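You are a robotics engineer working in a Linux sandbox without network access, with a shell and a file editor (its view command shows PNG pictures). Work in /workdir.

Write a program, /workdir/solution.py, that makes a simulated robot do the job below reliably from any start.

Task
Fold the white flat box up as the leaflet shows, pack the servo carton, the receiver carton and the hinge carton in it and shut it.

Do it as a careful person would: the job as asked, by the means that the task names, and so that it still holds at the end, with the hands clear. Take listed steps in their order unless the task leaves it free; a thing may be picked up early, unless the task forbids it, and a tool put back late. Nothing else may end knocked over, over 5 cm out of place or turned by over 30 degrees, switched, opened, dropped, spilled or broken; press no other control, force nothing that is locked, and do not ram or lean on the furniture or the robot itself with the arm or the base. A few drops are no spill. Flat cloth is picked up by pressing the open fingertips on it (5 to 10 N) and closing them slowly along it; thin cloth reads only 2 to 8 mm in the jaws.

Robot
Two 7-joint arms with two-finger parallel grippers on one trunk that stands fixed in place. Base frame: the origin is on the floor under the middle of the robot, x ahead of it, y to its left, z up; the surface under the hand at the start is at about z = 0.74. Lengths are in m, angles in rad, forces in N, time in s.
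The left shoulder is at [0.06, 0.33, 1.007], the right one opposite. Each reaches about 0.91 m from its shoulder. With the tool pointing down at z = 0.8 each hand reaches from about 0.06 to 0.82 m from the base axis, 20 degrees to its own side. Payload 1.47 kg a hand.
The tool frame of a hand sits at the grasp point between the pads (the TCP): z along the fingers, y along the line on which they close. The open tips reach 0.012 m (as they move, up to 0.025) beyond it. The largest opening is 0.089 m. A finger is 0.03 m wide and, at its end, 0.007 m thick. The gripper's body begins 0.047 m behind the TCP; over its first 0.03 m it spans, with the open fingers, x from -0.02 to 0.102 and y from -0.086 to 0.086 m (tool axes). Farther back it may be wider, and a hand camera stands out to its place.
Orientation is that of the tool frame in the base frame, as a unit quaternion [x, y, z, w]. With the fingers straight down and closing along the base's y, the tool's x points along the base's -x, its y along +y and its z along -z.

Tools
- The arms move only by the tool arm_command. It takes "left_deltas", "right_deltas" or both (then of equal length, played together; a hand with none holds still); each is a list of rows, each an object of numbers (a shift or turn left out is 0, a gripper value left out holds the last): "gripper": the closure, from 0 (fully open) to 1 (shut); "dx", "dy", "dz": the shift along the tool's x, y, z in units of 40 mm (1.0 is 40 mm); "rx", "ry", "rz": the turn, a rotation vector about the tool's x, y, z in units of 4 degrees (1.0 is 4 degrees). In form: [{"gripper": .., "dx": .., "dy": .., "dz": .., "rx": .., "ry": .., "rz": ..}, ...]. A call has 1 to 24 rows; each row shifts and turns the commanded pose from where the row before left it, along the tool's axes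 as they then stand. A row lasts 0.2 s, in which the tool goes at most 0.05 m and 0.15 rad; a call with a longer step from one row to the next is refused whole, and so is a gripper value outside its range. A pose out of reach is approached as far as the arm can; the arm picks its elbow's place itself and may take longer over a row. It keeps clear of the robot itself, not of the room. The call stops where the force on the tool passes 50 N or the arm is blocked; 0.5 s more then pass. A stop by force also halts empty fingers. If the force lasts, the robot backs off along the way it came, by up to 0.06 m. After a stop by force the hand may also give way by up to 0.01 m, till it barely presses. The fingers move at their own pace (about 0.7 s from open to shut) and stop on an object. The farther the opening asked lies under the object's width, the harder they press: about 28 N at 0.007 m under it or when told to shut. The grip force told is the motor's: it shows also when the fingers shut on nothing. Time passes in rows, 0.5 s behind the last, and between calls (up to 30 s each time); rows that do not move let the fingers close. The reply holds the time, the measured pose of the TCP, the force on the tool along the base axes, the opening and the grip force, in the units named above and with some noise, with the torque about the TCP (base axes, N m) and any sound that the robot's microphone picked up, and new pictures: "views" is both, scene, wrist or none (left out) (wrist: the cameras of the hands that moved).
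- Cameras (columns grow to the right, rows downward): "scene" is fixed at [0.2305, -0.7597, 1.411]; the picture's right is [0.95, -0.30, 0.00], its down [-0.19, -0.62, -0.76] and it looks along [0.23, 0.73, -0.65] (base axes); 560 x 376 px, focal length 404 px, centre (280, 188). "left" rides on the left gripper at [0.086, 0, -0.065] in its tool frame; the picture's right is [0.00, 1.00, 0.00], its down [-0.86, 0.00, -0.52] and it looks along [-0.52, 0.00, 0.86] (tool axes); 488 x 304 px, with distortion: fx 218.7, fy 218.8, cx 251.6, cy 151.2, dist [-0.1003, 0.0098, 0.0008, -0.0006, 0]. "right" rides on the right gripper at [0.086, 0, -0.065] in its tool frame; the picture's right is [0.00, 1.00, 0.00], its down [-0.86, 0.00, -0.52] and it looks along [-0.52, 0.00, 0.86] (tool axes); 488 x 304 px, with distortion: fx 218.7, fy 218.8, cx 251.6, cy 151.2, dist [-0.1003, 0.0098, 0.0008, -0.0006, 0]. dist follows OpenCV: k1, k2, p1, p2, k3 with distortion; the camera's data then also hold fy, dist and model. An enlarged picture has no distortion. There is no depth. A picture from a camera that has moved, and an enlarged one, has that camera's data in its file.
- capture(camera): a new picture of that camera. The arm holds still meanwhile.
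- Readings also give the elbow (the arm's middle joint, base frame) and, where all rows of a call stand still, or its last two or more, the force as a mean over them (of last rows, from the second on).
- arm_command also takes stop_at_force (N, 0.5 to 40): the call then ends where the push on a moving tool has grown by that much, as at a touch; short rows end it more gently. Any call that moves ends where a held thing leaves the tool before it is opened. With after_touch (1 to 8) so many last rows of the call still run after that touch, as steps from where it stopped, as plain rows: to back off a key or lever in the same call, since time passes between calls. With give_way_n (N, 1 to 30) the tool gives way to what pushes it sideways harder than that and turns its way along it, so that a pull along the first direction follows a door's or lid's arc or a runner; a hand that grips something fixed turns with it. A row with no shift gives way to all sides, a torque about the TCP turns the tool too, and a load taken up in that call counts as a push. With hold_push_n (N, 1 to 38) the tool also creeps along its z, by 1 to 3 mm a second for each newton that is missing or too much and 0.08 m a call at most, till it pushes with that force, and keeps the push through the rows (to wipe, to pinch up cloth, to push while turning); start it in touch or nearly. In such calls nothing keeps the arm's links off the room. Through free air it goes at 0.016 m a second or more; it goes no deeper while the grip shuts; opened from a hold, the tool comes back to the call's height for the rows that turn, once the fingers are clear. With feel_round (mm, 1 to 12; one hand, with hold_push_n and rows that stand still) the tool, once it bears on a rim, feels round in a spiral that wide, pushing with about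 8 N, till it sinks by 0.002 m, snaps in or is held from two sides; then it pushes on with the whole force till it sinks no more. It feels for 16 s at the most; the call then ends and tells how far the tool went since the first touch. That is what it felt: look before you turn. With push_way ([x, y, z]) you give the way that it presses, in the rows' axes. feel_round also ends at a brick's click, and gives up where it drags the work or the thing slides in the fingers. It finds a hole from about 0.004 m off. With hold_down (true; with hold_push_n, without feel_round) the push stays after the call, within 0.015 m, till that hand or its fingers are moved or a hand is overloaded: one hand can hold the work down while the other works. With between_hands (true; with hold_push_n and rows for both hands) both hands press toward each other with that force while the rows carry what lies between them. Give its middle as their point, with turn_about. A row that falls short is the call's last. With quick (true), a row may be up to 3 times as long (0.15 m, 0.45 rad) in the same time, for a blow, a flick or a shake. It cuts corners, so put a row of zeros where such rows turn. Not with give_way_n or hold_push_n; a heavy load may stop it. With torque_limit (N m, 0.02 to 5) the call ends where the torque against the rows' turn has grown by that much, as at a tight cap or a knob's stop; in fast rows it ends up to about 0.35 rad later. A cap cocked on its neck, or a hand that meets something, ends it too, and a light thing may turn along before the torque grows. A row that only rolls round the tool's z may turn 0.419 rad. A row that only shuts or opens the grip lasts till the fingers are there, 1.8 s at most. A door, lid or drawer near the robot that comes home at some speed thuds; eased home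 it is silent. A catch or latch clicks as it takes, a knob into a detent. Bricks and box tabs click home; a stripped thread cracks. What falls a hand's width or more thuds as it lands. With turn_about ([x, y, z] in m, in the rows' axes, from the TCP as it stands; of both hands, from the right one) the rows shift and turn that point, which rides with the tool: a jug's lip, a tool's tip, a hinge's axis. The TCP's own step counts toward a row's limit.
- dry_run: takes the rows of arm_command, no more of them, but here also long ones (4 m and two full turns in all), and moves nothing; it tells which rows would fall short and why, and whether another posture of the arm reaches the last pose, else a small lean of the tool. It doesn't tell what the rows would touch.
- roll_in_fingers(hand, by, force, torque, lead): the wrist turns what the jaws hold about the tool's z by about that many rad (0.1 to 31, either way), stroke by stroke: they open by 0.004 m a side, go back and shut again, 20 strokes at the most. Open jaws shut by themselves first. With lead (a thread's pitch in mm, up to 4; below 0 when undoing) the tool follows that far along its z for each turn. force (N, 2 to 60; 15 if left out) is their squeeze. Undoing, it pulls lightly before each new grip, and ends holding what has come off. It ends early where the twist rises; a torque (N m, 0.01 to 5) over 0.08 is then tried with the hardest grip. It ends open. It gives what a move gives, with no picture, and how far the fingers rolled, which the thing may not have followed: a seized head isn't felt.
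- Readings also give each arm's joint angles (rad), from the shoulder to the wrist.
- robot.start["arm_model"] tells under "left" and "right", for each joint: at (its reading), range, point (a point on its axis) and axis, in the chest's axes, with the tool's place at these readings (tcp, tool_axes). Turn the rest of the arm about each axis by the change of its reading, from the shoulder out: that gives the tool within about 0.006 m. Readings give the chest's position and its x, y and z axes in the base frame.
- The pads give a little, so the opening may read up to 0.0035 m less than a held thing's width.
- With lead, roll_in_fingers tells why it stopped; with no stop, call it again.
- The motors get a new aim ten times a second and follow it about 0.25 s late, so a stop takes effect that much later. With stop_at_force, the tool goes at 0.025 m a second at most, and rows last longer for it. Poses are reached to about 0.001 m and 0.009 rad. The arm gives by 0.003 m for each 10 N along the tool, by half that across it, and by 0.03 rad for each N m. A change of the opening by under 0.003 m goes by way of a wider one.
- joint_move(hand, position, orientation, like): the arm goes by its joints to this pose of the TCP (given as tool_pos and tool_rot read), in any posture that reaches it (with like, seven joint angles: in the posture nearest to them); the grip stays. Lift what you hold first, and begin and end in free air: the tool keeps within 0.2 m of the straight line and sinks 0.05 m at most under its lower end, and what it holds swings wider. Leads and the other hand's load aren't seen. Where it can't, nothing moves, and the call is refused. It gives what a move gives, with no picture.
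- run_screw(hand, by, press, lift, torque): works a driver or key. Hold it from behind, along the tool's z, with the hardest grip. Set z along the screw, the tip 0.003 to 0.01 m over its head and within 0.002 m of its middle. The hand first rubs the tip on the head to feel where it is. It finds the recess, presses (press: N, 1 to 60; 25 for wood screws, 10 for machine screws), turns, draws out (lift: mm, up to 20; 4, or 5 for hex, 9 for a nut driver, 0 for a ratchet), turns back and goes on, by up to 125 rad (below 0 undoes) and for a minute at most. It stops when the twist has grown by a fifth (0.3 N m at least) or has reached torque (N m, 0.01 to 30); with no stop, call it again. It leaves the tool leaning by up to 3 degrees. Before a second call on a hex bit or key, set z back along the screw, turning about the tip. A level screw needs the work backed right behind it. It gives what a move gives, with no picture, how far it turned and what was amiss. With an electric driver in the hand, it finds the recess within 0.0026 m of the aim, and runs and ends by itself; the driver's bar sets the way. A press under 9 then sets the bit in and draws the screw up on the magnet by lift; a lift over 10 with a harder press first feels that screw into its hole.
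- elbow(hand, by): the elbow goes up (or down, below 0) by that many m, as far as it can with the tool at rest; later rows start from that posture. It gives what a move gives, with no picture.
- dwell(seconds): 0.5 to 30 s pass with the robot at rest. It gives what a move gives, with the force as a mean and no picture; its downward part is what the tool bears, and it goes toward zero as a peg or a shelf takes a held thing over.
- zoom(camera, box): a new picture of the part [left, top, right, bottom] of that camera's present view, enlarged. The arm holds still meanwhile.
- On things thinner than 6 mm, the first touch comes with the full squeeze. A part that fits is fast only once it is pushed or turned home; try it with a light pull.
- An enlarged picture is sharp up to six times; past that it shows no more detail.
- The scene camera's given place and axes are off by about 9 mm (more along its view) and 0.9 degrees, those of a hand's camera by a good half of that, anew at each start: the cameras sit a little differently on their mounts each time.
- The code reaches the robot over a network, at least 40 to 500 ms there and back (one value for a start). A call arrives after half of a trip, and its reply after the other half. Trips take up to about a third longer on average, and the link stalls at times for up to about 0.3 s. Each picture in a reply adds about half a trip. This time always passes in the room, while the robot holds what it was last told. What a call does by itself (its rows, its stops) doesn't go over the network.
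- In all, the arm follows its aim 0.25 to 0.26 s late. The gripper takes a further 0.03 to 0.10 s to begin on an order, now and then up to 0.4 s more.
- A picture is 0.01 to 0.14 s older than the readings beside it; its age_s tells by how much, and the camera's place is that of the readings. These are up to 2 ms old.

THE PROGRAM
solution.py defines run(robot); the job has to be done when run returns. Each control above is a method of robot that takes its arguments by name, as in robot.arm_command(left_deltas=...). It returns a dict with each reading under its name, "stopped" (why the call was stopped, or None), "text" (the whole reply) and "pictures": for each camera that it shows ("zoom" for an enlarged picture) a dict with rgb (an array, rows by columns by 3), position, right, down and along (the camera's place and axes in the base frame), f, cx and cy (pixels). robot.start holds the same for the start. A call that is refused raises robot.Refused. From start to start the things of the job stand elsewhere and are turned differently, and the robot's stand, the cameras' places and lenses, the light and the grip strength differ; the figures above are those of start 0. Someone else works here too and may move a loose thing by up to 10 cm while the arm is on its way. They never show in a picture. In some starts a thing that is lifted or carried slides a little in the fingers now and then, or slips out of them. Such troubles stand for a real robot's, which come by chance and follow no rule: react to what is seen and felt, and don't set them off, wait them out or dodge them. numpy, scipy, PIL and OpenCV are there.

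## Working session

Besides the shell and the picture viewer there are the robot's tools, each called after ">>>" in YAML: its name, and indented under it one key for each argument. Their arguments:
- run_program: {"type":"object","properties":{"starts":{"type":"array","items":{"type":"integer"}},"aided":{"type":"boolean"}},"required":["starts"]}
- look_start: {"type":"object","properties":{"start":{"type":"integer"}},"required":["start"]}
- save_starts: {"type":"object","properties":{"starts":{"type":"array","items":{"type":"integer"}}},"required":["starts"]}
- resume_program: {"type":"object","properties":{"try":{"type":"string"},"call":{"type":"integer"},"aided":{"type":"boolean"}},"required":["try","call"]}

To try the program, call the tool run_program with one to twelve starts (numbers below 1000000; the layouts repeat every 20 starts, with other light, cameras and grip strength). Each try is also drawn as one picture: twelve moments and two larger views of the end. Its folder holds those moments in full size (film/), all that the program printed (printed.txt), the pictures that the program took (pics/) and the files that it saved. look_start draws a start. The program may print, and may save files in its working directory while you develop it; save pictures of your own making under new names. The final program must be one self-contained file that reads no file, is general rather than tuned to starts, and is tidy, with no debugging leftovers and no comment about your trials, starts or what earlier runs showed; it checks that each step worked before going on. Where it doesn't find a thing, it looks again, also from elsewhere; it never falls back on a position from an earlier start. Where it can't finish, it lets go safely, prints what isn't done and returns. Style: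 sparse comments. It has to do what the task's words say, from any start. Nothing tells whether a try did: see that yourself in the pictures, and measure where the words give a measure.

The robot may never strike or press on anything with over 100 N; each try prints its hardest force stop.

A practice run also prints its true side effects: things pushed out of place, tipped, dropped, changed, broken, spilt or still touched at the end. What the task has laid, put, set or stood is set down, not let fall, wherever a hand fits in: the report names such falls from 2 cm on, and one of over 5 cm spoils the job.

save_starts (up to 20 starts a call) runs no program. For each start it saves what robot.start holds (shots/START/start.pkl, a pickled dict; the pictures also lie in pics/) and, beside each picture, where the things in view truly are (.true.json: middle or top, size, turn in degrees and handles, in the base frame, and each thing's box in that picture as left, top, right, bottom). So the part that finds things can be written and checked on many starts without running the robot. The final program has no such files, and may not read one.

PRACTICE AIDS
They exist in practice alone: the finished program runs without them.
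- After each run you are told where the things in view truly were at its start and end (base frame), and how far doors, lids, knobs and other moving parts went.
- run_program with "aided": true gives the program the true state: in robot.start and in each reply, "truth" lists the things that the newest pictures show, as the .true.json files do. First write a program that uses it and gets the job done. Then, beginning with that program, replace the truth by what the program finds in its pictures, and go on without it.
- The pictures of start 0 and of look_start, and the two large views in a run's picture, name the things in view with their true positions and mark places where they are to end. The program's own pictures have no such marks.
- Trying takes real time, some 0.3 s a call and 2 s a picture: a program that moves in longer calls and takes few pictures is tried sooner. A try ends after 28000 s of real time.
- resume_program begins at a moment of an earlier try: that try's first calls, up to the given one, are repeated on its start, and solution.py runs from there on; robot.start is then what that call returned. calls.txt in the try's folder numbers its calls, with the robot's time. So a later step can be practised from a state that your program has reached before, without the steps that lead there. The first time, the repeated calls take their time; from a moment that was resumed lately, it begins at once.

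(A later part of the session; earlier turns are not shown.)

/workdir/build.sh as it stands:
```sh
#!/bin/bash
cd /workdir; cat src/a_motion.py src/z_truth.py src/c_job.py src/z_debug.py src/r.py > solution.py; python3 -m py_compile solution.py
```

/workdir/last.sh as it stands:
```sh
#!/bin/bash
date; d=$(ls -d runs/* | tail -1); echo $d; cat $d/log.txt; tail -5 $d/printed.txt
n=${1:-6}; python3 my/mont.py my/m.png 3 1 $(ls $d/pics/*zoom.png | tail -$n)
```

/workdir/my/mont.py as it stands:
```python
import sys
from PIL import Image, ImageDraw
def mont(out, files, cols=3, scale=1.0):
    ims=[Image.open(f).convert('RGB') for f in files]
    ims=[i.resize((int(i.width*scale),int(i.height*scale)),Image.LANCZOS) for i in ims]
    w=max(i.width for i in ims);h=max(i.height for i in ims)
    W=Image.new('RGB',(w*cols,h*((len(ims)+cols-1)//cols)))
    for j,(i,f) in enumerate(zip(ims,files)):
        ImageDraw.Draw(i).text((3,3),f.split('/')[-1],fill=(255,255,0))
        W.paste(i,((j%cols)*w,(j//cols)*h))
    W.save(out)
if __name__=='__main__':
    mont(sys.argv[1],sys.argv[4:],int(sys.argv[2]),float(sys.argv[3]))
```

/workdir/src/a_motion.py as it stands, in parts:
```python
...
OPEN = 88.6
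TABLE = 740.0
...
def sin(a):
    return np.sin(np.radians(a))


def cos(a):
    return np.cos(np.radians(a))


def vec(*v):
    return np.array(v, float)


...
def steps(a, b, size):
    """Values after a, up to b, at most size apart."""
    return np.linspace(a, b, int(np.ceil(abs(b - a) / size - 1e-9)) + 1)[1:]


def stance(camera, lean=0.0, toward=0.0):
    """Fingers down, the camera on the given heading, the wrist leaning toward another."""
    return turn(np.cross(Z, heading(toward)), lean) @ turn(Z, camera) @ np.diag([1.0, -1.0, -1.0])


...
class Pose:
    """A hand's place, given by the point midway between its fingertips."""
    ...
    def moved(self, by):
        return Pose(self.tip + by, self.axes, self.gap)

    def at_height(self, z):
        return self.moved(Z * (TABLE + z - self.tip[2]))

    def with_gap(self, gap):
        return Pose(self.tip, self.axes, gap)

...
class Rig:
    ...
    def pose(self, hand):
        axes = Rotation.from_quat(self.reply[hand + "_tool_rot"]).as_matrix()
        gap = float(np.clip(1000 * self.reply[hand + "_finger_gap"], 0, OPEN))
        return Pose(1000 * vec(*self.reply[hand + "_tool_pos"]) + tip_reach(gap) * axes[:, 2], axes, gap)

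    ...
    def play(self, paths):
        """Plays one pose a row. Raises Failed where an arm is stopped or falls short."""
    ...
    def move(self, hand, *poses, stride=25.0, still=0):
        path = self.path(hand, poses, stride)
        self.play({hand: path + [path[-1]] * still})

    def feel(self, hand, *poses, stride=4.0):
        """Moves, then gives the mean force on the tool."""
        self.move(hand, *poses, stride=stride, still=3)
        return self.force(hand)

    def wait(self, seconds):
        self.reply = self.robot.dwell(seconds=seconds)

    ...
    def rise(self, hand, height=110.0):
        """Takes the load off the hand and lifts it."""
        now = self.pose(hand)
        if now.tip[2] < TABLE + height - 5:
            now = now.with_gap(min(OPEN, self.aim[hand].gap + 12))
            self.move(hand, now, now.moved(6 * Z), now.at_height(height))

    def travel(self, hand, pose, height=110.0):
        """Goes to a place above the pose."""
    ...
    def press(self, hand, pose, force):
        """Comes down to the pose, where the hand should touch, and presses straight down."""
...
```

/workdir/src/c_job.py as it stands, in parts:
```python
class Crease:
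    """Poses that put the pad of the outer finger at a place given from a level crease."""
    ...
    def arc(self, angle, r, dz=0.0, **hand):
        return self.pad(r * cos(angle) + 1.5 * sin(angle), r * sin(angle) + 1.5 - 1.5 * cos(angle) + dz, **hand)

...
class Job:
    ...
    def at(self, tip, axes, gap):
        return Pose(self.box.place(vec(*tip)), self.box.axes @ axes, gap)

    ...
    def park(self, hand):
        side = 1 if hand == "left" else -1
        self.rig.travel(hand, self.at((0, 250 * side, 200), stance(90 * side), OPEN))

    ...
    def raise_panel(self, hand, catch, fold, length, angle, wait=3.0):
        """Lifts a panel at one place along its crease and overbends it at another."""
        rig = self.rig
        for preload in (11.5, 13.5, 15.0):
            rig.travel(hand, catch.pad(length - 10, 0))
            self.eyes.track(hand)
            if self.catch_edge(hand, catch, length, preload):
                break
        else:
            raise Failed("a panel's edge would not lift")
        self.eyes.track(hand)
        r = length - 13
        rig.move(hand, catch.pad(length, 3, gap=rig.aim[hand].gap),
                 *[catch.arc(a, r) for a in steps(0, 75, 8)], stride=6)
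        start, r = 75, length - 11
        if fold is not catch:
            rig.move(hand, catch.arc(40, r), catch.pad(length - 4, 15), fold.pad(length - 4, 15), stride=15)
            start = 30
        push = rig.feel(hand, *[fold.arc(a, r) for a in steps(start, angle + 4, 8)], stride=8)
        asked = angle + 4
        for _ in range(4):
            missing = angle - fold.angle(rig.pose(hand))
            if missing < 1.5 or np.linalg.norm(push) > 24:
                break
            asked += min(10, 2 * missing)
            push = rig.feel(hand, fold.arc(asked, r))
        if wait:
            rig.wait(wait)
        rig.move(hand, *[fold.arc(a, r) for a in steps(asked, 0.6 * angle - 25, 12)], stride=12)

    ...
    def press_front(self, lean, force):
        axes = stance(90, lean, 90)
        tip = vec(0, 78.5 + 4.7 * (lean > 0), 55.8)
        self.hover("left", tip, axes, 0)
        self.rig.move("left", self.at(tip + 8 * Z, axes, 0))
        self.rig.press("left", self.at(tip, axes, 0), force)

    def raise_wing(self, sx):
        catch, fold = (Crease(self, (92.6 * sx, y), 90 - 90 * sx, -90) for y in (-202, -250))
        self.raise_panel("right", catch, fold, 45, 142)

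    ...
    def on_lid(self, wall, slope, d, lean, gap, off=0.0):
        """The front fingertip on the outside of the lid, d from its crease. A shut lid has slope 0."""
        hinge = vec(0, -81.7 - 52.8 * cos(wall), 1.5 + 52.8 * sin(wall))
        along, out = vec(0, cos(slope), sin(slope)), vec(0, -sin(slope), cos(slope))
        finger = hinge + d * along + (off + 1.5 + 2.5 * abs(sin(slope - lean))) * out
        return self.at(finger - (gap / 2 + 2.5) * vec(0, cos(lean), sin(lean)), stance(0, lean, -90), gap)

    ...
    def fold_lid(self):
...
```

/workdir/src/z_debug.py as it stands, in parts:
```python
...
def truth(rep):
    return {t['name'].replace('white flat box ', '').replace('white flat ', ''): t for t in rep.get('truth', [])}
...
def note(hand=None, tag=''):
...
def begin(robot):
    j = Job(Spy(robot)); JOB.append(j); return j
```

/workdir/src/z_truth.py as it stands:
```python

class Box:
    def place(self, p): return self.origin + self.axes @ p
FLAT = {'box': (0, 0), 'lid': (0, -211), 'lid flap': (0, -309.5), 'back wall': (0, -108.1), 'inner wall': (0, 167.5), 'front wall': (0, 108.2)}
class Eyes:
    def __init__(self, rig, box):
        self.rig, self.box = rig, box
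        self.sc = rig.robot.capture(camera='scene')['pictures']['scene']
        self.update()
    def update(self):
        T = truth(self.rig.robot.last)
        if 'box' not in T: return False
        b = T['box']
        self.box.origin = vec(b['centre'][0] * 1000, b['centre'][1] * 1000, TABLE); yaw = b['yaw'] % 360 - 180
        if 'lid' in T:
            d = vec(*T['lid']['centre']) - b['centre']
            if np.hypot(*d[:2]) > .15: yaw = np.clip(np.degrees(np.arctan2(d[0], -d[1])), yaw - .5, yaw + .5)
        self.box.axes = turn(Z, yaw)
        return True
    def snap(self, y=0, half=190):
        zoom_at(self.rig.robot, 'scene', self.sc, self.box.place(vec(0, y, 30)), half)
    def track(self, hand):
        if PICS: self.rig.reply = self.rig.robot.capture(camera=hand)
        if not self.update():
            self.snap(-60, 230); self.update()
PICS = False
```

```bash
cd /workdir; cat $(ls -d runs/* | tail -1)/log.txt
```

```text
[2] park:2 jump l box=496,-49,-2
[3] park:2 jump r 
[5] park:2 jump r 
[7] hover:2 jump l 
[9] hold:6  l (0.3,45.1,8.6) g50 F(-0.4,-0.2,7.1) 
[10] hold:6  l (-0.2,44.9,8.0) g52 F(-2.1,-0.5,21.0) 
[11] hold:6  l (-1.0,44.9,8.0) g53 F(-1.1,-0.7,25.2) 
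[13] raise_panel:4 jump r 
[15] catch_edge:8  r (-135.6,31.5,3.7) g40 F(-1.1,-2.2,4.9) 
[16] catch_edge:16  r (-123.4,31.5,4.1) g42 F(-10.4,0.2,0.1) box=500,-49,-2
[17] catch_edge:26  r (-104.3,31.7,42.7) g42 F(-11.4,-2.9,7.1) rs=48 box=501,-49,-2
[21] raise_panel:18  r (-39.8,-34.4,29.6) g42 F(-7.8,-2.9,12.0) rbe=-22 rfe=-22 rs=145
[22] raise_panel:25  r (-35.9,-34.7,23.4) g42 F(-8.0,-5.0,14.8) rbe=-56 rfe=-56 rs=155
[27] raise_panel:4 jump r rbe=-35 rfe=-35 rs=91
[29] catch_edge:8  r (137.3,32.0,3.5) g40 F(0.0,0.2,1.3) 
[30] catch_edge:8  r (137.5,32.0,3.4) g40 F(-0.0,-0.1,3.5) 
[31] catch_edge:16  r (123.6,29.6,3.1) g42 F(10.6,-0.1,0.6) box=497,-49,-2
[32] catch_edge:26  r (106.6,29.8,41.2) g42 F(10.0,-1.3,4.6) ls=46 box=496,-49,-2
[36] raise_panel:18  r (43.4,-35.0,31.7) g41 F(3.9,-1.1,8.6) lbe=-11 lfe=-11 ls=140
[37] raise_panel:25  r (43.2,-34.9,27.4) g42 F(5.1,-1.1,11.7) lbe=-24 lfe=-24 ls=145
[38] raise_panel:25  r (43.7,-35.1,21.9) g42 F(8.1,-1.6,13.2) lbe=-44 lfe=-44 ls=152
[43] hover:2 jump r lbe=-37 lfe=-37 ls=92
[45] fold_ear:12  r (62.0,-49.4,10.3) g0 F(-0.5,-0.4,-0.1) lbe=152 ls=88
[50] hover:2 jump r lbe=88
[52] fold_ear:12  r (-61.9,-48.7,9.8) g0 F(0.3,-0.6,0.3) rbe=152 rs=88
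[58] park:2 jump l rbe=88 rs=87
[60] hover:2 jump r 
[62] hold:6  r (1.5,-24.3,10.0) g71 F(-0.4,0.6,8.8) 
[63] hold:6  r (0.9,-24.0,9.4) g73 F(-1.1,2.3,23.2) 
[64] hold:6  r (0.7,-24.0,9.3) g74 F(-1.6,1.1,26.7) 
[66] hover:2 jump l 
[68] fold_ear:12  l (62.5,49.0,9.9) g0 F(-0.4,0.1,0.1) lfe=153 ls=89
[73] hover:2 jump l lfe=88 ls=88
[75] fold_ear:12  l (-61.9,48.4,9.6) g0 F(0.6,0.5,0.1) rfe=153 rs=88
[80] raise_panel:4 jump l rfe=88 rs=87
[82] catch_edge:8  l (0.2,177.5,3.6) g40 F(-1.3,0.9,3.5) 
[83] catch_edge:16  l (0.9,167.8,3.5) g42 F(-0.6,13.4,2.1) box=497,-52,-2
[84] catch_edge:26  l (1.5,148.7,43.3) g42 F(-3.5,13.3,9.7) iw=36 wt=14 box=497,-53,-2
[87] raise_panel:18  l (1.5,98.4,39.2) g41 F(0.2,4.5,1.4) fw=10 iw=109 wt=16
[88] raise_panel:25  l (1.3,93.0,35.7) g40 F(0.1,3.4,1.3) fw=7 iw=120 wt=14
[93] hover:2 jump l fw=1 iw=69 wt=4
[97] roll_front:8  l (0.3,108.5,76.6) g3 F(-1.3,2.8,-1.6) fw=59 iw=40 wt=2 box=497,-52,-2
[98] roll_front:9  l (-0.1,131.5,55.9) g89 F(-0.0,0.1,-0.0) fw=27 iw=61 wt=3
[99] roll_front:12  l (20.5,57.8,84.3) g89 F(-0.8,2.7,0.6) fw=84 lfe=89 rfe=89
[100] roll_front:14  l (20.1,72.4,67.4) g45 F(-0.8,2.2,0.7) wt=4
[101] roll_front:15  l (20.7,64.1,51.6) g45 F(0.4,1.1,0.9) fw=86 iw=100 wt=8
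[102] roll_front:17  l (20.3,64.5,40.5) g42 F(-0.5,0.2,2.0) fw=87 iw=112 wt=10
[103] roll_front:17  l (20.2,67.5,32.8) g48 F(0.4,-0.8,2.2) fw=86 iw=120 wt=9
[104] roll_front:17  l (20.4,69.9,26.7) g26 F(-0.2,-1.8,4.0) fw=90 iw=134 lfe=90 rfe=90 rs=88 wt=13
[105] roll_front:18  l (20.7,70.7,23.5) g23 F(-3.1,-0.5,10.3) iw=132 wt=21
[106] roll_front:19  l (21.2,73.4,21.3) g18 F(-0.1,-3.3,5.0) iw=130 ls=89 wt=33
[107] roll_front:20  l (21.1,76.5,19.5) g12 F(0.6,-3.7,2.8) fw=91 iw=126 rs=89 wt=48
[108] roll_front:23  l (20.4,77.3,18.4) g21 F(0.6,-3.1,0.8) fw=90 iw=125 wt=43
[109] roll_front:24  l (25.1,76.9,30.3) g21 F(-1.0,-3.4,0.7) wt=42
[110] roll_front:25  l (25.1,76.6,29.2) g13 F(-0.9,-3.8,2.1) wt=48
[111] roll_front:26  l (25.8,78.4,20.4) g10 F(1.3,-3.7,13.0) iw=120 wt=59
   NOTE 112 ['heard: click, click']
[112] roll_front:26  l (24.7,79.1,16.9) g10 F(0.4,-3.5,24.4) iw=96 wt=85 box=496,-51,-2
[113] roll_front:26  l (24.2,79.3,15.6) g10 F(-1.9,-4.2,38.9) iw=88 wt=92
[114] roll_front:27  l (25.5,79.6,16.5) g10 F(1.1,-1.6,3.4) iw=90 ls=90 rs=90 wt=91
[115] roll_front:28  l (25.9,78.3,21.9) g39 F(0.1,-0.1,0.0) wt=89
[118] hover:2 jump l 
[120] press_front:5  l (0.2,78.7,55.8) g0 F(-0.4,0.6,8.3) 
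[121] press_front:5  l (0.5,77.3,55.7) g0 F(-1.5,0.8,20.9) 
[122] press_front:5  l (0.5,77.3,55.5) g0 F(-1.6,0.7,35.2) 
[126] park:2 jump r 
[129] fold_lid:2 jump r 
[131] hover:2 jump l 
[133] hold:6  l (0.1,-189.2,9.9) g50 F(0.5,0.1,5.3) 
[134] hold:6  l (-0.0,-189.4,9.8) g51 F(-0.5,0.1,15.1) 
[135] hold:6  l (-0.7,-189.2,9.7) g52 F(0.7,-2.9,22.3) 
[136] hold:6  l (-0.8,-189.2,9.5) g53 F(-1.5,-0.1,26.6) 
[137] raise_panel:4 jump r 
[139] catch_edge:8  r (-124.4,-201.8,3.4) g40 F(-1.7,-2.1,5.6) 
[140] catch_edge:16  r (-111.8,-201.7,3.2) g42 F(-10.6,-0.2,1.8) box=497,-51,-1
[141] catch_edge:16  r (-110.6,-201.9,3.6) g42 F(-11.4,1.1,0.7) rlw=1 box=498,-50,-1
[142] catch_edge:26  r (-96.4,-202.1,34.4) g42 F(-11.5,1.0,5.5) rlw=45
[146] raise_panel:18  r (-44.9,-249.8,24.8) g40 F(-3.3,0.0,2.4) rlw=144
[151] raise_panel:4 jump r rlw=83
[153] catch_edge:8  r (123.6,-202.0,3.3) g40 F(-0.7,0.2,1.9) 
[154] catch_edge:16  r (112.5,-202.8,3.8) g42 F(12.1,-1.0,0.2) llw=1 box=497,-50,-1
[155] catch_edge:26  r (97.1,-202.7,35.7) g42 F(10.4,-1.2,4.5) llw=47 box=496,-50,-1
[159] raise_panel:18  r (46.1,-249.5,27.2) g40 F(1.4,-0.2,3.3) llw=139
[160] raise_panel:25  r (42.9,-249.8,22.5) g40 F(0.5,0.4,3.7) llw=149
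[165] raise_panel:4 jump r llw=87
[167] catch_edge:8  r (0.5,-317.3,3.6) g40 F(-1.2,0.5,3.0) 
[168] catch_edge:16  r (0.5,-308.7,4.0) g42 F(0.8,-14.6,1.1) lf=1 box=497,-48,-1
[169] catch_edge:26  r (0.5,-294.4,35.3) g42 F(-3.5,-14.5,9.9) lf=45
[172] raise_panel:18  r (-0.2,-262.4,36.6) g40 F(0.9,-3.7,-1.4) lf=100
[173] raise_panel:25  r (-0.2,-258.4,35.7) g40 F(-1.0,-3.2,0.2) lf=107
[177] hover:2 jump l lf=56
[179] hold:6  l (1.1,-9.2,6.9) g71 F(0.3,-0.0,5.3) 
[180] hold:6  l (0.5,-9.6,6.2) g73 F(-1.7,1.3,18.3) 
[183] hover:2 jump r 
[187] raise_back:11  r (-0.6,-265.5,125.5) g3 F(-0.5,2.5,-2.4) bw=22 lf=45
[188] raise_back:12  r (0.1,-168.4,208.6) g3 F(1.9,0.4,-3.1) bw=57 lf=36
[190] raise_back:14  r (-0.1,-256.6,139.0) g50 F(0.4,-0.1,-0.2) bw=22 lf=47 box=498,-48,-1
[193] raise_back:18  r (0.4,-59.3,180.1) g0 F(0.5,-0.8,-0.2) bw=90 lbe=90 l=11 rbe=90
[195] raise_back:20  r (0.2,-232.9,103.4) g0 F(-0.1,-0.1,-0.2) bw=40 lbe=88 l=0 rbe=88
[196] run:6  box=498,-47,-1
```

```bash
cd /workdir
cat >> src/c_job.py <<'E'

    def pack(self):
        rig = self.rig
        for name, place in zip(("servo", "receiver", "hinge"), ((-46, -24), (46, -24), (0, 26))):
            t = truth(rig.robot.capture(camera="scene"))[name + " carton"]
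            camera = (t["yaw"] + 60) % 180 - 60
            width = t["size"][1] * 1000
            grasp = Pose(vec(t["centre"][0] * 1000, t["centre"][1] * 1000, TABLE + 4), stance(camera), width + 22)
            rig.travel("left", grasp)
            rig.move("left", grasp)
            rig.feel("left", Pose(grasp.tip, grasp.axes, width - 6))
            rig.move("left", rig.aim["left"].at_height(110))
            goal = self.at((*place, 7), stance(0), width - 6)
            rig.move("left", goal.at_height(110), goal.moved(8 * Z))
            rig.feel("left", goal)
            rig.feel("left", goal.with_gap(width + 10))
            rig.rise("left")

    def on_flap(self, slope, pitch, r):
        """A corner of the shut fingertips on the outside of the flap, which points down by pitch."""
        hinge = vec(0, -81.7 + 152.9 * cos(slope), 54.3 + 152.9 * sin(slope))
        corner = hinge + r * vec(0, cos(pitch), -sin(pitch)) + 1.5 * vec(0, sin(pitch), cos(pitch))
        axes = stance(90, 25, 90)
        return self.at(corner + 15 * axes[:, 0], axes, 0)

    def shut(self):
        def lid(slope):
            return self.on_lid(90, slope, max(80, 130 - 1.1 * (90 - slope)), min(50, slope + 8), 80)

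        rig = self.rig
        self.press_front(20, 22)
        rig.feel("right", *[self.on_lid(a, 180 - a, 130, max(50, 81 - 0.35 * a), (a - 30) * 4 / 3)
                            for a in steps(24, 90, 6)], stride=20)
        rig.feel("right", *[lid(e) for e in steps(90, 65, 5)], stride=15)
        rig.feel("right", *[lid(e) for e in steps(65, 42, 5)], stride=15)
        self.eyes.snap()
        rig.feel("left", rig.pose("left"), self.at((0, 90, 62), stance(90, 20, 90), 0),
                 self.at((0, 150, 100), stance(90, 25, 90), 0), stride=12)
        rig.feel("right", *[lid(e) for e in steps(42, 23, 5)], stride=10)
        rig.feel("left", self.at((0, 150, 125), stance(90, 25, 90), 0), self.on_flap(23, -15, 27), stride=20)
        for p0, p1 in ((0, 50), (50, 80), (80, 100), (100, 110)):
            rig.feel("left", *[self.on_flap(23, p, 27) for p in steps(p0, p1, 10)]); note('right')
        self.eyes.snap()
        for e0, e1 in ((23, 17), (17, 12)):
            slopes = [*steps(e0, e1, 1.5), e1, e1, e1]
            rig.play({"right": [lid(e) for e in slopes],
                      "left": [self.on_flap(e, 110, min(27, 7 + e)) for e in slopes]})
            note('left'); note('right')
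        rig.feel("left", rig.aim["left"].moved(self.box.axes @ vec(0, 25, 8)))
        rig.feel("right", *[lid(e) for e in steps(12, 2, 2)])
        self.eyes.snap()
        rig.move("left", self.at((0, 100, 100), stance(90, 10, 90), 0), self.at((0, 55, 90), stance(90, 10, 90), 0))
        rig.press("left", self.at((0, 55, 58.5), stance(90, 10, 90), 0), 15)
        rig.wait(4)
        rig.feel("right", self.on_lid(90, 2, 72, 15, 80, 20))
        self.park("right")
        rig.rise("left")
        note()
        rig.wait(20)
        note()
        self.park("left")
        self.eyes.snap()
E
cat > src/r.py <<'E'
def run(robot):
    j = begin(robot)
    j.pack()
    j.shut()
    note()
E
./build.sh
```

```text
(no output)
```

>>> resume_program:
  try: "031_start3"
  call: 196
  aided: true

```text
start 3: the program crashed; ended at 604 s after 63 calls; force stops 0; side effects: parcel back is still touched; parcel lid is still touched; picture: runs/032_start3/film.png
truly, at the start (base frame, m): white flat box middle [0.496, -0.049, 0.741], turned 178.0 degrees; servo carton middle [0.454, 0.197, 0.75], turned -156.0 degrees; white flat box inside top [0.496, -0.051, 0.743], turned 178.0 degrees; receiver carton middle [0.362, 0.263, 0.749], turned -24.0 degrees; hinge carton middle [0.672, 0.241, 0.749], turned -6.0 degrees; aileron servo middle [0.427, 0.355, 0.756], turned -82.0 degrees; wing rib middle [0.583, 0.332, 0.761], turned -90.0 degrees; wing rib middle [0.587, 0.304, 0.761], turned -90.0 degrees; wing rib middle [0.591, 0.36, 0.761], turned -90.0 degrees; wing rib middle [0.585, 0.388, 0.761], turned -90.0 degrees; wing rib middle [0.59, 0.416, 0.761], turned -90.0 degrees; white flat box right side middle [0.373, -0.045, 0.741], turned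 to 0.0 degrees (shut 90.0, open 0.0); root brace middle [0.447, 0.465, 0.752], turned -90.0 degrees; wing rib middle [0.582, 0.444, 0.761], turned -90.0 degrees; white flat box back wall middle [0.493, -0.158, 0.741], turned to -0.0 degrees (shut 90.0, open 0.0); servo mount middle [0.391, 0.465, 0.755], turned -90.0 degrees
truly, at the end (base frame, m): white flat box middle [0.501, 0.108, 0.741], turned 179.0 degrees; servo carton middle [0.455, 0.085, 0.753], turned 179.0 degrees; white flat box inside top [0.501, 0.106, 0.743], turned 179.0 degrees; receiver carton middle [0.546, 0.084, 0.752], turned -1.0 degrees; hinge carton middle [0.501, 0.135, 0.752], turned -1.0 degrees; white flat box back wall middle [0.499, 0.011, 0.763], turned to 55.2 degrees (shut 90.0, open 0.0); white flat box right back ear middle [0.432, 0.029, 0.768], turned to 87.7 degrees (shut 90.0, open 0.0); white flat box lid middle [0.499, -0.017, 0.861], turned to 25.1 degrees (shut 90.0, open 0.0); white flat box left back ear middle [0.567, 0.027, 0.768], turned to 87.9 degrees (shut 90.0, open 0.0); white flat box right lid wing middle [0.404, 0.003, 0.867], turned to 80.6 degrees (shut 90.0, open 0.0); white flat box left lid wing middle [0.592, 0.001, 0.867], turned to 86.9 degrees (shut 90.0, open 0.0); white flat box right side middle [0.404, 0.109, 0.768], turned to 89.1 degrees (shut 90.0, open 0.0); white flat box left side middle [0.597, 0.106, 0.768], turned to 89.4 degrees (shut 90.0, open 0.0); white flat box inner wall middle [0.502, 0.182, 0.769], turned to 90.9 degrees (shut 90.0, open 0.0); white flat box wall top middle [0.502, 0.186, 0.795], turned to 88.3 degrees (shut 90.0, open 0.0); white flat box front wall middle [0.502, 0.189, 0.768], turned to 89.5 degrees (shut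 90.0, open 0.0)
truly, parts that move: white flat box right side turns from 90 (shut) to 0 (open) degrees: 0 at the start, 0 to 157.7 on the way, 89.1 at the end; white flat box back wall turns from 90 (shut) to 0 (open) degrees: -0 at the start, -0.1 to 90.6 on the way, 55.2 at the end; white flat box inner wall turns from 90 (shut) to 0 (open) degrees: -0 at the start, -0 to 133.8 on the way, 90.9 at the end; white flat box wall top turns from 90 (shut) to 0 (open) degrees: -0 at the start, -0 to 92.4 on the way, 88.3 at the end; white flat box front wall turns from 90 (shut) to 0 (open) degrees: -0 at the start, -0.1 to 90.6 on the way, 89.5 at the end; white flat box left front ear turns from 90 (shut) to 0 (open) degrees: -0 at the start, -71 to 153 on the way, 89.6 at the end; white flat box right front ear turns from 90 (shut) to 0 (open) degrees: -0 at the start, -67.5 to 152.9 on the way, 89.6 at the end; white flat box lid turns from 90 (shut) to 0 (open) degrees: 0 at the start, -0.4 to 39.9 on the way, 25.1 at the end
Traceback (most recent call last):
  File "solution.py", line 612, in run
    j.shut()
    ~~~~~~^^
  File "solution.py", line 537, in shut
    rig.press("left", self.at((0, 55, 58.5), stance(90, 10, 90), 0), 15)
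    ~~~~~~~~~^^^^^^^^^^^^^^^^^^^^^^^^^^^^^^^^^^^^^^^^^^^^^^^^^^^^^^^^^^^
  File "solution.py", line 211, in press
    raise Failed(f"the {hand} hand found nothing firm to press on")
<run_path>.Failed: the left hand found nothing firm to press on
```

```bash
cd /workdir; ./last.sh 6
```

```text
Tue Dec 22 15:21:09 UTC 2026
runs/032_start3
[4] pack:7 jump l bw=40 fw=90 iw=90 llw=87 lf=47 rfe=90 rlw=83 wt=89 box=498,-47,-1
[6] pack:9  l (-48.3,243.3,4.6) g36 F(-0.1,0.1,0.0) 
[9] pack:13  l (-45.6,-24.9,7.6) g36 F(0.4,-0.4,1.2) lbe=88 rbe=88 rs=90
[10] pack:14  l (-45.8,-24.6,6.5) g46 F(-0.2,0.0,0.7) 
[13] pack:7 jump l 
[15] pack:9  l (-141.4,307.2,3.7) g35 F(-0.3,0.2,0.0) 
[18] pack:13  l (46.2,-24.2,7.1) g35 F(0.1,0.3,-0.5) lfe=90 ls=90
[19] pack:14  l (46.1,-24.5,7.3) g46 F(0.2,-0.0,-0.3) 
[23] pack:7 jump l 
[25] pack:9  l (169.3,291.0,4.4) g32 F(-0.1,-0.1,0.2) 
[28] pack:13  l (1.0,26.1,7.4) g32 F(-0.2,-0.2,0.1) 
[29] pack:14  l (1.0,26.0,7.1) g42 F(-0.2,0.2,-0.0) 
[32] hover:2 jump l 
[34] press_front:5  l (0.1,83.5,54.7) g0 F(-0.4,-0.1,5.8) 
[35] press_front:5  l (0.2,83.4,54.3) g0 F(-2.8,1.2,21.1) 
[36] shut:6  r (-0.4,-112.1,153.4) g80 F(0.5,-0.3,0.1) bw=86 iw=91 l=6
[37] shut:8  r (-0.3,-68.0,116.5) g80 F(-0.3,-1.0,0.8) bw=90 l=24 rbe=90 box=498,-48,-1
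[38] shut:9  r (1.1,-55.6,85.3) g84 F(-5.0,-8.9,14.5) bw=91 lbe=94 l=40 rbe=94 box=498,-47,-1
   NOTE 40 ['stopped in row 5 (right hand): the held thing left the tool; the commanded pose is now the measured one']
[42] shut:11  l (-0.5,148.6,99.1) g0 F(-0.0,-0.0,0.0) bw=90 lbe=91 l=37 rbe=91 rlw=81 wt=88 box=498,-30,-1
[43] shut:13  r (0.3,-44.5,65.6) g80 F(-0.1,-0.6,0.6) bw=63 lbe=88 l=22 rbe=88 box=499,63,-1
[44] shut:14  l (-0.1,96.4,115.0) g0 F(0.2,-0.1,0.2) bw=62 ls=89 l=21 box=499,64,-1
[45] shut:16  l (-0.5,88.9,87.4) g0 F(-0.2,0.2,-0.1) rs=89
[45] shut:16  r (0.6,-44.7,66.0) g80 F(0.1,-0.4,0.0) 
[46] shut:16  l (-0.3,76.3,80.4) g0 F(0.0,-0.1,0.0) box=499,65,-1
[46] shut:16  r (0.6,-44.6,66.0) g80 F(0.0,-0.5,0.1) 
[47] shut:16  l (-0.6,67.7,80.3) g0 F(0.2,0.1,0.5) 
[47] shut:16  r (0.6,-44.7,66.0) g80 F(0.1,-0.6,-0.1) 
[48] shut:16  l (-0.8,62.6,81.0) g0 F(0.2,0.3,-0.1) 
[48] shut:16  r (0.6,-44.7,66.0) g80 F(-0.0,-0.2,0.1) 
[50] shut:22  l (-0.9,68.9,69.1) g0 F(0.1,0.1,0.2) bw=64 l=22
[50] shut:22  r (0.7,-44.2,61.6) g80 F(-0.1,-0.2,0.2) 
[51] shut:22  l (-0.5,73.5,60.7) g0 F(0.1,0.3,-0.1) bw=67 l=23
[51] shut:22  r (-0.4,-44.1,58.3) g80 F(-0.3,-0.3,-0.1) 
[52] shut:23  l (-0.1,99.3,68.3) g0 F(-0.0,0.1,0.1) 
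[53] shut:24  r (-0.3,-44.1,51.4) g80 F(0.2,-0.7,0.0) bw=73 l=24
[56] shut:27  l (-0.9,55.0,54.5) g0 F(0.5,4.1,3.8) bw=53 l=27 lf=44 box=501,107,-1
[57] shut:27  l (-2.2,56.9,50.3) g0 F(0.8,2.7,2.3) bw=54 l=26 box=500,108,-1
[58] shut:27  l (-3.2,58.3,47.7) g0 F(-0.1,1.9,1.1) bw=56 l=24 box=501,108,-1
[59] shut:27  l (-4.1,59.4,46.0) g0 F(0.0,1.2,0.7) 
[60] shut:27  l (-4.9,60.6,43.4) g0 F(-0.0,0.1,0.1) l=23
[61] shut:27  l (-5.2,61.3,41.1) g0 F(-0.1,0.4,0.4) l=24
[62] shut:27  l (-6.0,61.7,39.5) g0 F(0.2,0.7,1.0) 
[63] shut:27  l (-6.8,62.5,37.4) g0 F(-0.2,0.7,1.4) bw=55 l=25
    rig.press("left", self.at((0, 55, 58.5), stance(90, 10, 90), 0), 15)
    ~~~~~~~~~^^^^^^^^^^^^^^^^^^^^^^^^^^^^^^^^^^^^^^^^^^^^^^^^^^^^^^^^^^^
  File "solution.py", line 211, in press
    raise Failed(f"the {hand} hand found nothing firm to press on")
<run_path>.Failed: the left hand found nothing firm to press on
```

```bash
cd /workdir; ls runs/032_start3/film runs/032_start3/pics; python3 my/mont.py my/m.png 2 1.3 $(ls runs/032_start3/pics/*zoom.png | tail -3)
```

```text
runs/032_start3/film:
00_0s.png
01_26s.png
02_62s.png
03_91s.png
04_121s.png
05_153s.png
06_207s.png
07_264s.png
08_330s.png
09_412s.png
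10_499s.png
11_604s.png

runs/032_start3/pics:
238_scene.json
238_scene.png
239_scene.json
239_scene.png
249_scene.json
249_scene.png
258_scene.json
258_scene.png
277_zoom.json
277_zoom.png
288_zoom.json
288_zoom.png
293_zoom.json
293_zoom.png
```

View /workdir/my/m.png

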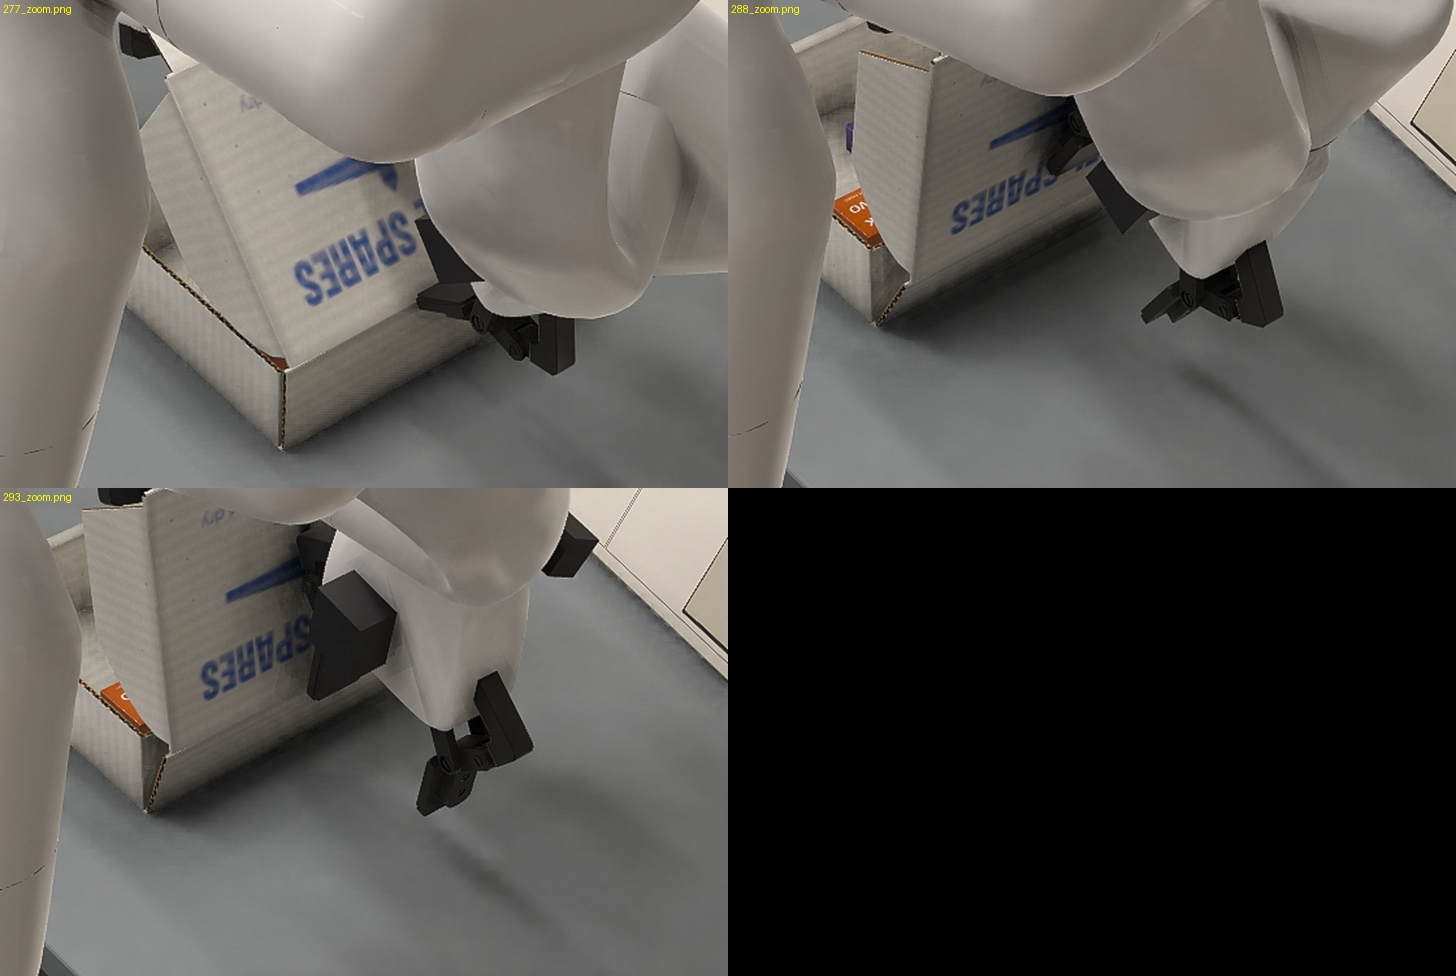

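```bash
cd /workdir; python3 - <<'E'
s=open('src/c_job.py').read()
a=s.index("        def lid(slope):"); b=s.index("        for p0, p1 in ((0, 50)")
s=s[:a]+'''        def lid(slope):
            lean = np.interp(slope, (0, 33, 42, 54), (8, 41, 38, 50))
            return self.on_lid(90, slope, np.interp(slope, (42, 85), (82, 130)), lean, OPEN)

        rig = self.rig
        self.press_front(28, 20)
        rig.feel("right", *[self.on_lid(a, 180 - a, 130, max(50, 81 - 0.35 * a), OPEN * (a - 30) / 60)
                            for a in steps(24, 90, 6)], stride=20)
        rig.feel("right", *[lid(e) for e in steps(90, 60, 5)], stride=15)
        rig.feel("right", *[lid(e) for e in steps(60, 42, 3)], stride=15)
        rig.feel("right", *[lid(e) for e in steps(42, 33, 3)], stride=15)
        self.eyes.snap()
        rig.feel("left", rig.pose("left"), self.at((0, 92, 62), stance(90, 28, 90), 0),
                 self.at((0, 150, 90), stance(90, 25, 90), 0), stride=12)
        rig.feel("right", *[lid(e) for e in steps(33, 23, 3)], stride=10)
        rig.feel("left", self.at((0, 150, 125), stance(90, 25, 90), 0), self.on_flap(23, -15, 27), stride=20)
'''+s[b:]
s=s.replace("self.on_lid(90, 2, 72, 15, 80, 20)","self.on_lid(90, 2, 76, 12, OPEN, 20)")
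open('src/c_job.py','w').write(s)
E
cat > src/r.py <<'E'
def run(robot):
    j = begin(robot)
    j.shut()
    note()
E
./build.sh
```

```text
(no output)
```

>>> resume_program:
  try: "032_start3"
  call: 226
  aided: true

```text
start 3: the program crashed; ended at 605 s after 33 calls; force stops 0; side effects: parcel back is still touched; parcel lid is still touched; picture: runs/033_start3/film.png
truly, at the start (base frame, m): white flat box middle [0.496, -0.049, 0.741], turned 178.0 degrees; servo carton middle [0.454, 0.197, 0.75], turned -156.0 degrees; white flat box inside top [0.496, -0.051, 0.743], turned 178.0 degrees; receiver carton middle [0.362, 0.263, 0.749], turned -24.0 degrees; hinge carton middle [0.672, 0.241, 0.749], turned -6.0 degrees; aileron servo middle [0.427, 0.355, 0.756], turned -82.0 degrees; wing rib middle [0.583, 0.332, 0.761], turned -90.0 degrees; wing rib middle [0.587, 0.304, 0.761], turned -90.0 degrees; wing rib middle [0.591, 0.36, 0.761], turned -90.0 degrees; wing rib middle [0.585, 0.388, 0.761], turned -90.0 degrees; wing rib middle [0.59, 0.416, 0.761], turned -90.0 degrees; white flat box right side middle [0.373, -0.045, 0.741], turned to 0.0 degrees (shut 90.0, open 0.0); root brace middle [0.447, 0.465, 0.752], turned -90.0 degrees; wing rib middle [0.582, 0.444, 0.761], turned -90.0 degrees; white flat box back wall middle [0.493, -0.158, 0.741], turned to -0.0 degrees (shut 90.0, open 0.0); servo mount middle [0.391, 0.465, 0.755], turned -90.0 degrees
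truly, at the end (base frame, m): white flat box middle [0.5, 0.11, 0.741], turned 179.0 degrees; servo carton middle [0.454, 0.087, 0.753], turned 179.0 degrees; white flat box back wall middle [0.498, 0.013, 0.763], turned to 55.1 degrees (shut 90.0, open 0.0); white flat box lid middle [0.498, -0.016, 0.86], turned to 24.6 degrees (shut 90.0, open 0.0); white flat box right back ear middle [0.431, 0.031, 0.768], turned to 87.7 degrees (shut 90.0, open 0.0); white flat box left back ear middle [0.566, 0.029, 0.768], turned to 87.9 degrees (shut 90.0, open 0.0); white flat box right lid wing middle [0.403, 0.005, 0.867], turned to 79.6 degrees (shut 90.0, open 0.0); white flat box left lid wing middle [0.591, 0.002, 0.867], turned to 86.9 degrees (shut 90.0, open 0.0); white flat box right side middle [0.403, 0.111, 0.768], turned to 89.1 degrees (shut 90.0, open 0.0); white flat box left side middle [0.597, 0.108, 0.768], turned to 89.5 degrees (shut 90.0, open 0.0); white flat box lid flap middle [0.498, -0.017, 0.954], turned to 44.4 degrees (shut 90.0, open 0.0); white flat box inner wall middle [0.501, 0.184, 0.769], turned to 91.4 degrees (shut 90.0, open 0.0); white flat box wall top middle [0.501, 0.188, 0.795], turned to 87.8 degrees (shut 90.0, open 0.0); white flat box front wall middle [0.501, 0.191, 0.768], turned to 89.5 degrees (shut 90.0, open 0.0); leaflet middle [0.829, -0.026, 0.873], turned -100.0 degrees; root brace middle [0.447, 0.465, 0.752], turned -90.0 degrees
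truly, parts that move: white flat box right side turns from 90 (shut) to 0 (open) degrees: 0 at the start, 0 to 89.5 on the way, 89.1 at the end; white flat box back wall turns from 90 (shut) to 0 (open) degrees: -0 at the start, -0 to 90.8 on the way, 55.1 at the end; white flat box lid flap turns from 90 (shut) to 0 (open) degrees: 46.6 at the start, 36.8 to 46.8 on the way, 44.4 at the end; white flat box lid turns from 90 (shut) to 0 (open) degrees: 0.1 at the start, 0 to 40 on the way, 24.6 at the end; white flat box wall top turns from 90 (shut) to 0 (open) degrees: 88.7 at the start, 87.8 to 88.7 on the way, 87.8 at the end; white flat box inner wall turns from 90 (shut) to 0 (open) degrees: 90.5 at the start, 90.5 to 91.4 on the way, 91.4 at the end; white flat box left lid wing turns from 90 (shut) to 0 (open) degrees: 86.9 at the start, 86.9 to 86.9 on the way, 86.9 at the end; white flat box right lid wing turns from 90 (shut) to 0 (open) degrees: 83 at the start, 79.6 to 83 on the way, 79.6 at the end
Traceback (most recent call last):
  File "solution.py", line 613, in run
    j.shut()
    ~~~~~~^^
  File "solution.py", line 539, in shut
    rig.press("left", self.at((0, 55, 58.5), stance(90, 10, 90), 0), 15)
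    ~~~~~~~~~^^^^^^^^^^^^^^^^^^^^^^^^^^^^^^^^^^^^^^^^^^^^^^^^^^^^^^^^^^^
  File "solution.py", line 211, in press
    raise Failed(f"the {hand} hand found nothing firm to press on")
<run_path>.Failed: the left hand found nothing firm to press on
```

```bash
cd /workdir; ./last.sh 6
```

```text
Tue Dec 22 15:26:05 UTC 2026
runs/033_start3
[3] hover:2 jump l bw=40 fw=90 iw=90 lbe=88 llw=87 ls=90 lf=47 rbe=88 rlw=83 rs=90 wt=89 box=498,-47,-1
[5] press_front:5  l (0.3,83.3,54.4) g0 F(0.1,-0.5,6.4) box=498,-48,-1
[6] press_front:5  l (0.3,83.3,54.2) g0 F(-2.0,1.6,18.0) 
[7] shut:7  r (0.1,-115.7,149.9) g89 F(-0.0,-0.5,0.1) bw=86 iw=91 lbe=89 l=6 rbe=89
[8] shut:9  r (0.1,-62.7,108.4) g89 F(-0.3,-0.8,1.2) bw=90 lbe=90 l=29 rbe=90
[9] shut:10  r (3.3,-60.6,90.3) g89 F(-3.6,-6.1,16.1) bw=91 lbe=91 l=40 rbe=92 rlw=81 rs=89
[10] shut:11  r (4.5,-54.8,86.8) g89 F(-9.4,-14.5,31.0) lbe=98 rbe=97 rlw=80 box=498,-47,-1
[12] shut:13  l (-0.2,150.3,90.0) g0 F(-0.1,-0.1,0.2) bw=86 lbe=89 l=28 rbe=89 wt=88 box=498,5,-1
[13] shut:15  r (0.0,-46.8,65.0) g89 F(-0.0,-0.3,-0.1) bw=63 lbe=88 l=22 rbe=88 box=499,63,-1
[14] shut:16  l (0.7,97.9,116.1) g0 F(-0.0,-0.0,0.1) box=499,64,-1
[15] shut:18  l (0.2,90.7,87.7) g0 F(-0.0,-0.2,0.3) bw=62 box=499,65,-1
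[15] shut:18  r (0.4,-47.0,65.2) g89 F(-0.1,-0.5,0.0) 
[16] shut:18  l (0.3,78.9,80.9) g0 F(0.1,0.2,-0.3) 
[16] shut:18  r (0.4,-47.0,65.2) g89 F(-0.3,-0.4,-0.1) 
[17] shut:18  l (0.7,68.9,80.5) g0 F(-0.2,-0.6,0.0) 
[17] shut:18  r (0.4,-47.0,65.2) g89 F(-0.1,-0.5,0.2) 
[18] shut:18  l (0.6,64.8,81.7) g0 F(-0.2,-0.1,0.2) 
[18] shut:18  r (0.4,-47.0,65.2) g89 F(0.1,-0.6,-0.0) 
[20] shut:24  l (0.8,70.5,69.5) g0 F(0.2,0.2,0.0) bw=63 box=499,68,-1
[20] shut:24  r (0.2,-45.8,61.3) g89 F(-0.1,-0.2,-0.1) 
[21] shut:24  l (-0.2,75.6,61.2) g0 F(0.3,-0.1,0.1) bw=66 l=23
[21] shut:24  r (0.6,-45.8,58.2) g89 F(-0.2,-0.0,-0.0) 
[22] shut:25  l (0.6,100.5,68.6) g0 F(0.0,0.1,0.2) 
[23] shut:26  r (0.5,-46.0,52.5) g89 F(-0.3,-0.4,0.2) bw=71 l=25
[26] shut:29  l (0.2,56.5,54.4) g0 F(0.5,4.2,3.8) bw=53 l=26 lf=44 box=500,109,-1
[27] shut:29  l (-1.2,58.0,51.2) g0 F(0.5,2.6,2.3) bw=54
[28] shut:29  l (-2.9,59.8,48.2) g0 F(0.3,2.0,1.0) bw=55 l=24 box=500,110,-1
[29] shut:29  l (-3.2,60.4,45.8) g0 F(0.1,1.4,0.7) bw=56
[30] shut:29  l (-3.2,62.1,43.7) g0 F(-0.1,0.1,0.4) 
[31] shut:29  l (-4.1,62.6,41.6) g0 F(-0.1,0.2,-0.3) 
[32] shut:29  l (-4.7,63.3,39.7) g0 F(-0.2,0.6,1.0) bw=55
[33] shut:29  l (-5.6,64.1,38.1) g0 F(-0.0,0.5,1.3) l=25
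    rig.press("left", self.at((0, 55, 58.5), stance(90, 10, 90), 0), 15)
    ~~~~~~~~~^^^^^^^^^^^^^^^^^^^^^^^^^^^^^^^^^^^^^^^^^^^^^^^^^^^^^^^^^^^
  File "solution.py", line 211, in press
    raise Failed(f"the {hand} hand found nothing firm to press on")
<run_path>.Failed: the left hand found nothing firm to press on
```

```bash
cd /workdir
cat > src/r.py <<'E'
def run(robot):
    j = begin(robot); rig = j.rig; H = 'right'
    j.eyes.snap(-220, 130)
    fold = Crease(j, (-92.6, -250), 180, -90); r = 34
    rig.travel(H, fold.arc(40, r)); rig.move(H, fold.arc(40, r))
    for top, wait in ((160, 3), (170, 3), (180, 3), (180, 15)):
        rig.feel(H, *[fold.arc(a, r) for a in steps(40, top, 10)], stride=10); rig.wait(wait)
        rig.feel(H, *[fold.arc(a, r) for a in steps(top, 60, 12)], stride=12); rig.wait(5); note()
    rig.wait(30); note()
E
./build.sh
```

```text
(no output)
```

>>> resume_program:
  try: "031_start3"
  call: 151
  aided: true

```text
start 3: the program ran to its end; ended at 477 s after 21 calls; force stops 0; side effects: parcel lid is still touched; picture: runs/034_start3/film.png
truly, at the start (base frame, m): white flat box middle [0.496, -0.049, 0.741], turned 178.0 degrees; servo carton middle [0.454, 0.197, 0.75], turned -156.0 degrees; white flat box inside top [0.496, -0.051, 0.743], turned 178.0 degrees; receiver carton middle [0.362, 0.263, 0.749], turned -24.0 degrees; hinge carton middle [0.672, 0.241, 0.749], turned -6.0 degrees; aileron servo middle [0.427, 0.355, 0.756], turned -82.0 degrees; wing rib middle [0.583, 0.332, 0.761], turned -90.0 degrees; wing rib middle [0.587, 0.304, 0.761], turned -90.0 degrees; wing rib middle [0.591, 0.36, 0.761], turned -90.0 degrees; wing rib middle [0.585, 0.388, 0.761], turned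 -90.0 degrees; wing rib middle [0.59, 0.416, 0.761], turned -90.0 degrees; white flat box right side middle [0.373, -0.045, 0.741], turned to 0.0 degrees (shut 90.0, open 0.0); root brace middle [0.447, 0.465, 0.752], turned -90.0 degrees; wing rib middle [0.582, 0.444, 0.761], turned -90.0 degrees; white flat box back wall middle [0.493, -0.158, 0.741], turned to -0.0 degrees (shut 90.0, open 0.0); servo mount middle [0.391, 0.465, 0.755], turned -90.0 degrees
truly, at the end (base frame, m): white flat box middle [0.498, -0.05, 0.742], turned 179.0 degrees; servo carton middle [0.454, 0.197, 0.75], turned -156.0 degrees; white flat box inside top [0.498, -0.052, 0.743], turned 179.0 degrees; receiver carton middle [0.362, 0.263, 0.749], turned -24.0 degrees; hinge carton middle [0.672, 0.241, 0.749], turned -6.0 degrees; white flat box lid middle [0.496, -0.261, 0.741], turned to 0.1 degrees (shut 90.0, open 0.0); white flat box right lid wing middle [0.409, -0.264, 0.761], turned to 103.6 degrees (shut 90.0, open 0.0); white flat box back wall middle [0.497, -0.158, 0.741], turned to -0.1 degrees (shut 90.0, open 0.0); white flat box right back ear middle [0.43, -0.129, 0.768], turned to 87.7 degrees (shut 90.0, open 0.0); white flat box left back ear middle [0.565, -0.13, 0.768], turned to 88.0 degrees (shut 90.0, open 0.0); white flat box lid flap middle [0.495, -0.36, 0.742], turned to 0.2 degrees (shut 90.0, open 0.0); white flat box left lid wing middle [0.608, -0.266, 0.742], turned to 0.3 degrees (shut 90.0, open 0.0); white flat box right side middle [0.402, -0.049, 0.768], turned to 89.5 degrees (shut 90.0, open 0.0); white flat box left side middle [0.595, -0.051, 0.768], turned to 89.5 degrees (shut 90.0, open 0.0); white flat box inner wall middle [0.499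, 0.025, 0.769], turned to 90.5 degrees (shut 90.0, open 0.0); white flat box wall top middle [0.499, 0.028, 0.795], turned to 88.7 degrees (shut 90.0, open 0.0)
truly, parts that move: white flat box right side turns from 90 (shut) to 0 (open) degrees: 0 at the start, 0 to 157.7 on the way, 89.5 at the end; white flat box back wall turns from 90 (shut) to 0 (open) degrees: -0 at the start, -0.1 to 0.2 on the way, -0.1 at the end; white flat box inner wall turns from 90 (shut) to 0 (open) degrees: -0 at the start, -0 to 133.8 on the way, 90.5 at the end; white flat box wall top turns from 90 (shut) to 0 (open) degrees: -0 at the start, -0 to 92.4 on the way, 88.7 at the end; white flat box front wall turns from 90 (shut) to 0 (open) degrees: -0 at the start, -0.1 to 90.6 on the way, 89.5 at the end; white flat box left front ear turns from 90 (shut) to 0 (open) degrees: -0 at the start, -71 to 153 on the way, 89.6 at the end; white flat box right front ear turns from 90 (shut) to 0 (open) degrees: -0 at the start, -67.5 to 152.9 on the way, 89.6 at the end; white flat box lid turns from 90 (shut) to 0 (open) degrees: 0 at the start, -0.2 to 0.1 on the way, 0.1 at the end
```

```bash
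cd /workdir; ./last.sh 1
```

```text
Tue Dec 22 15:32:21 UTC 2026
runs/034_start3
[3] run:4 jump r iw=90 lbe=88 ls=90 rbe=88 rlw=83 rs=90 wt=89 box=498,-50,-1
[5] run:6  r (-41.2,-249.8,18.9) g40 F(-1.2,0.7,3.1) rlw=156
[7] run:7  r (-91.0,-249.8,32.8) g40 F(0.5,-0.0,0.0) rlw=92
[8] run:7  
[9] run:6  r (-39.3,-250.2,13.2) g40 F(-0.1,-1.1,3.2) rlw=167
[11] run:7  r (-90.3,-249.9,33.7) g40 F(0.1,-0.0,-0.4) rlw=99
[12] run:7  
[13] run:6  r (-38.0,-249.6,10.1) g41 F(-4.8,-0.3,12.8) rlw=172
[15] run:7  r (-90.9,-249.7,32.9) g40 F(-0.1,0.3,-0.1) rlw=103
[16] run:7  
[17] run:6  r (-39.2,-249.8,9.6) g41 F(-5.7,-1.1,14.7) rlw=172
[19] run:7  r (-90.5,-249.5,33.2) g40 F(0.1,0.2,0.0) rlw=104
[20] run:7  
[21] run:8  
```

```bash
cd /workdir
sed -i 's/self.raise_panel("right", catch, fold, 45, 142)/self.raise_panel("right", catch, fold, 45, 158)/' src/c_job.py
sed -i 's/asked += min(10, 2 \* missing)/asked += min(10, 1.3 * missing)/' src/c_job.py
cat > src/r.py <<'E'
def run(robot):
    j = begin(robot); rig = j.rig
    j.eyes.snap(-130, 200)
    j.fold_lid(); note(None, 'LID FOLDED')
    j.pack(); note(None, 'PACKED')
    j.shut()
    note()
E
./build.sh
```

```text
(no output)
```

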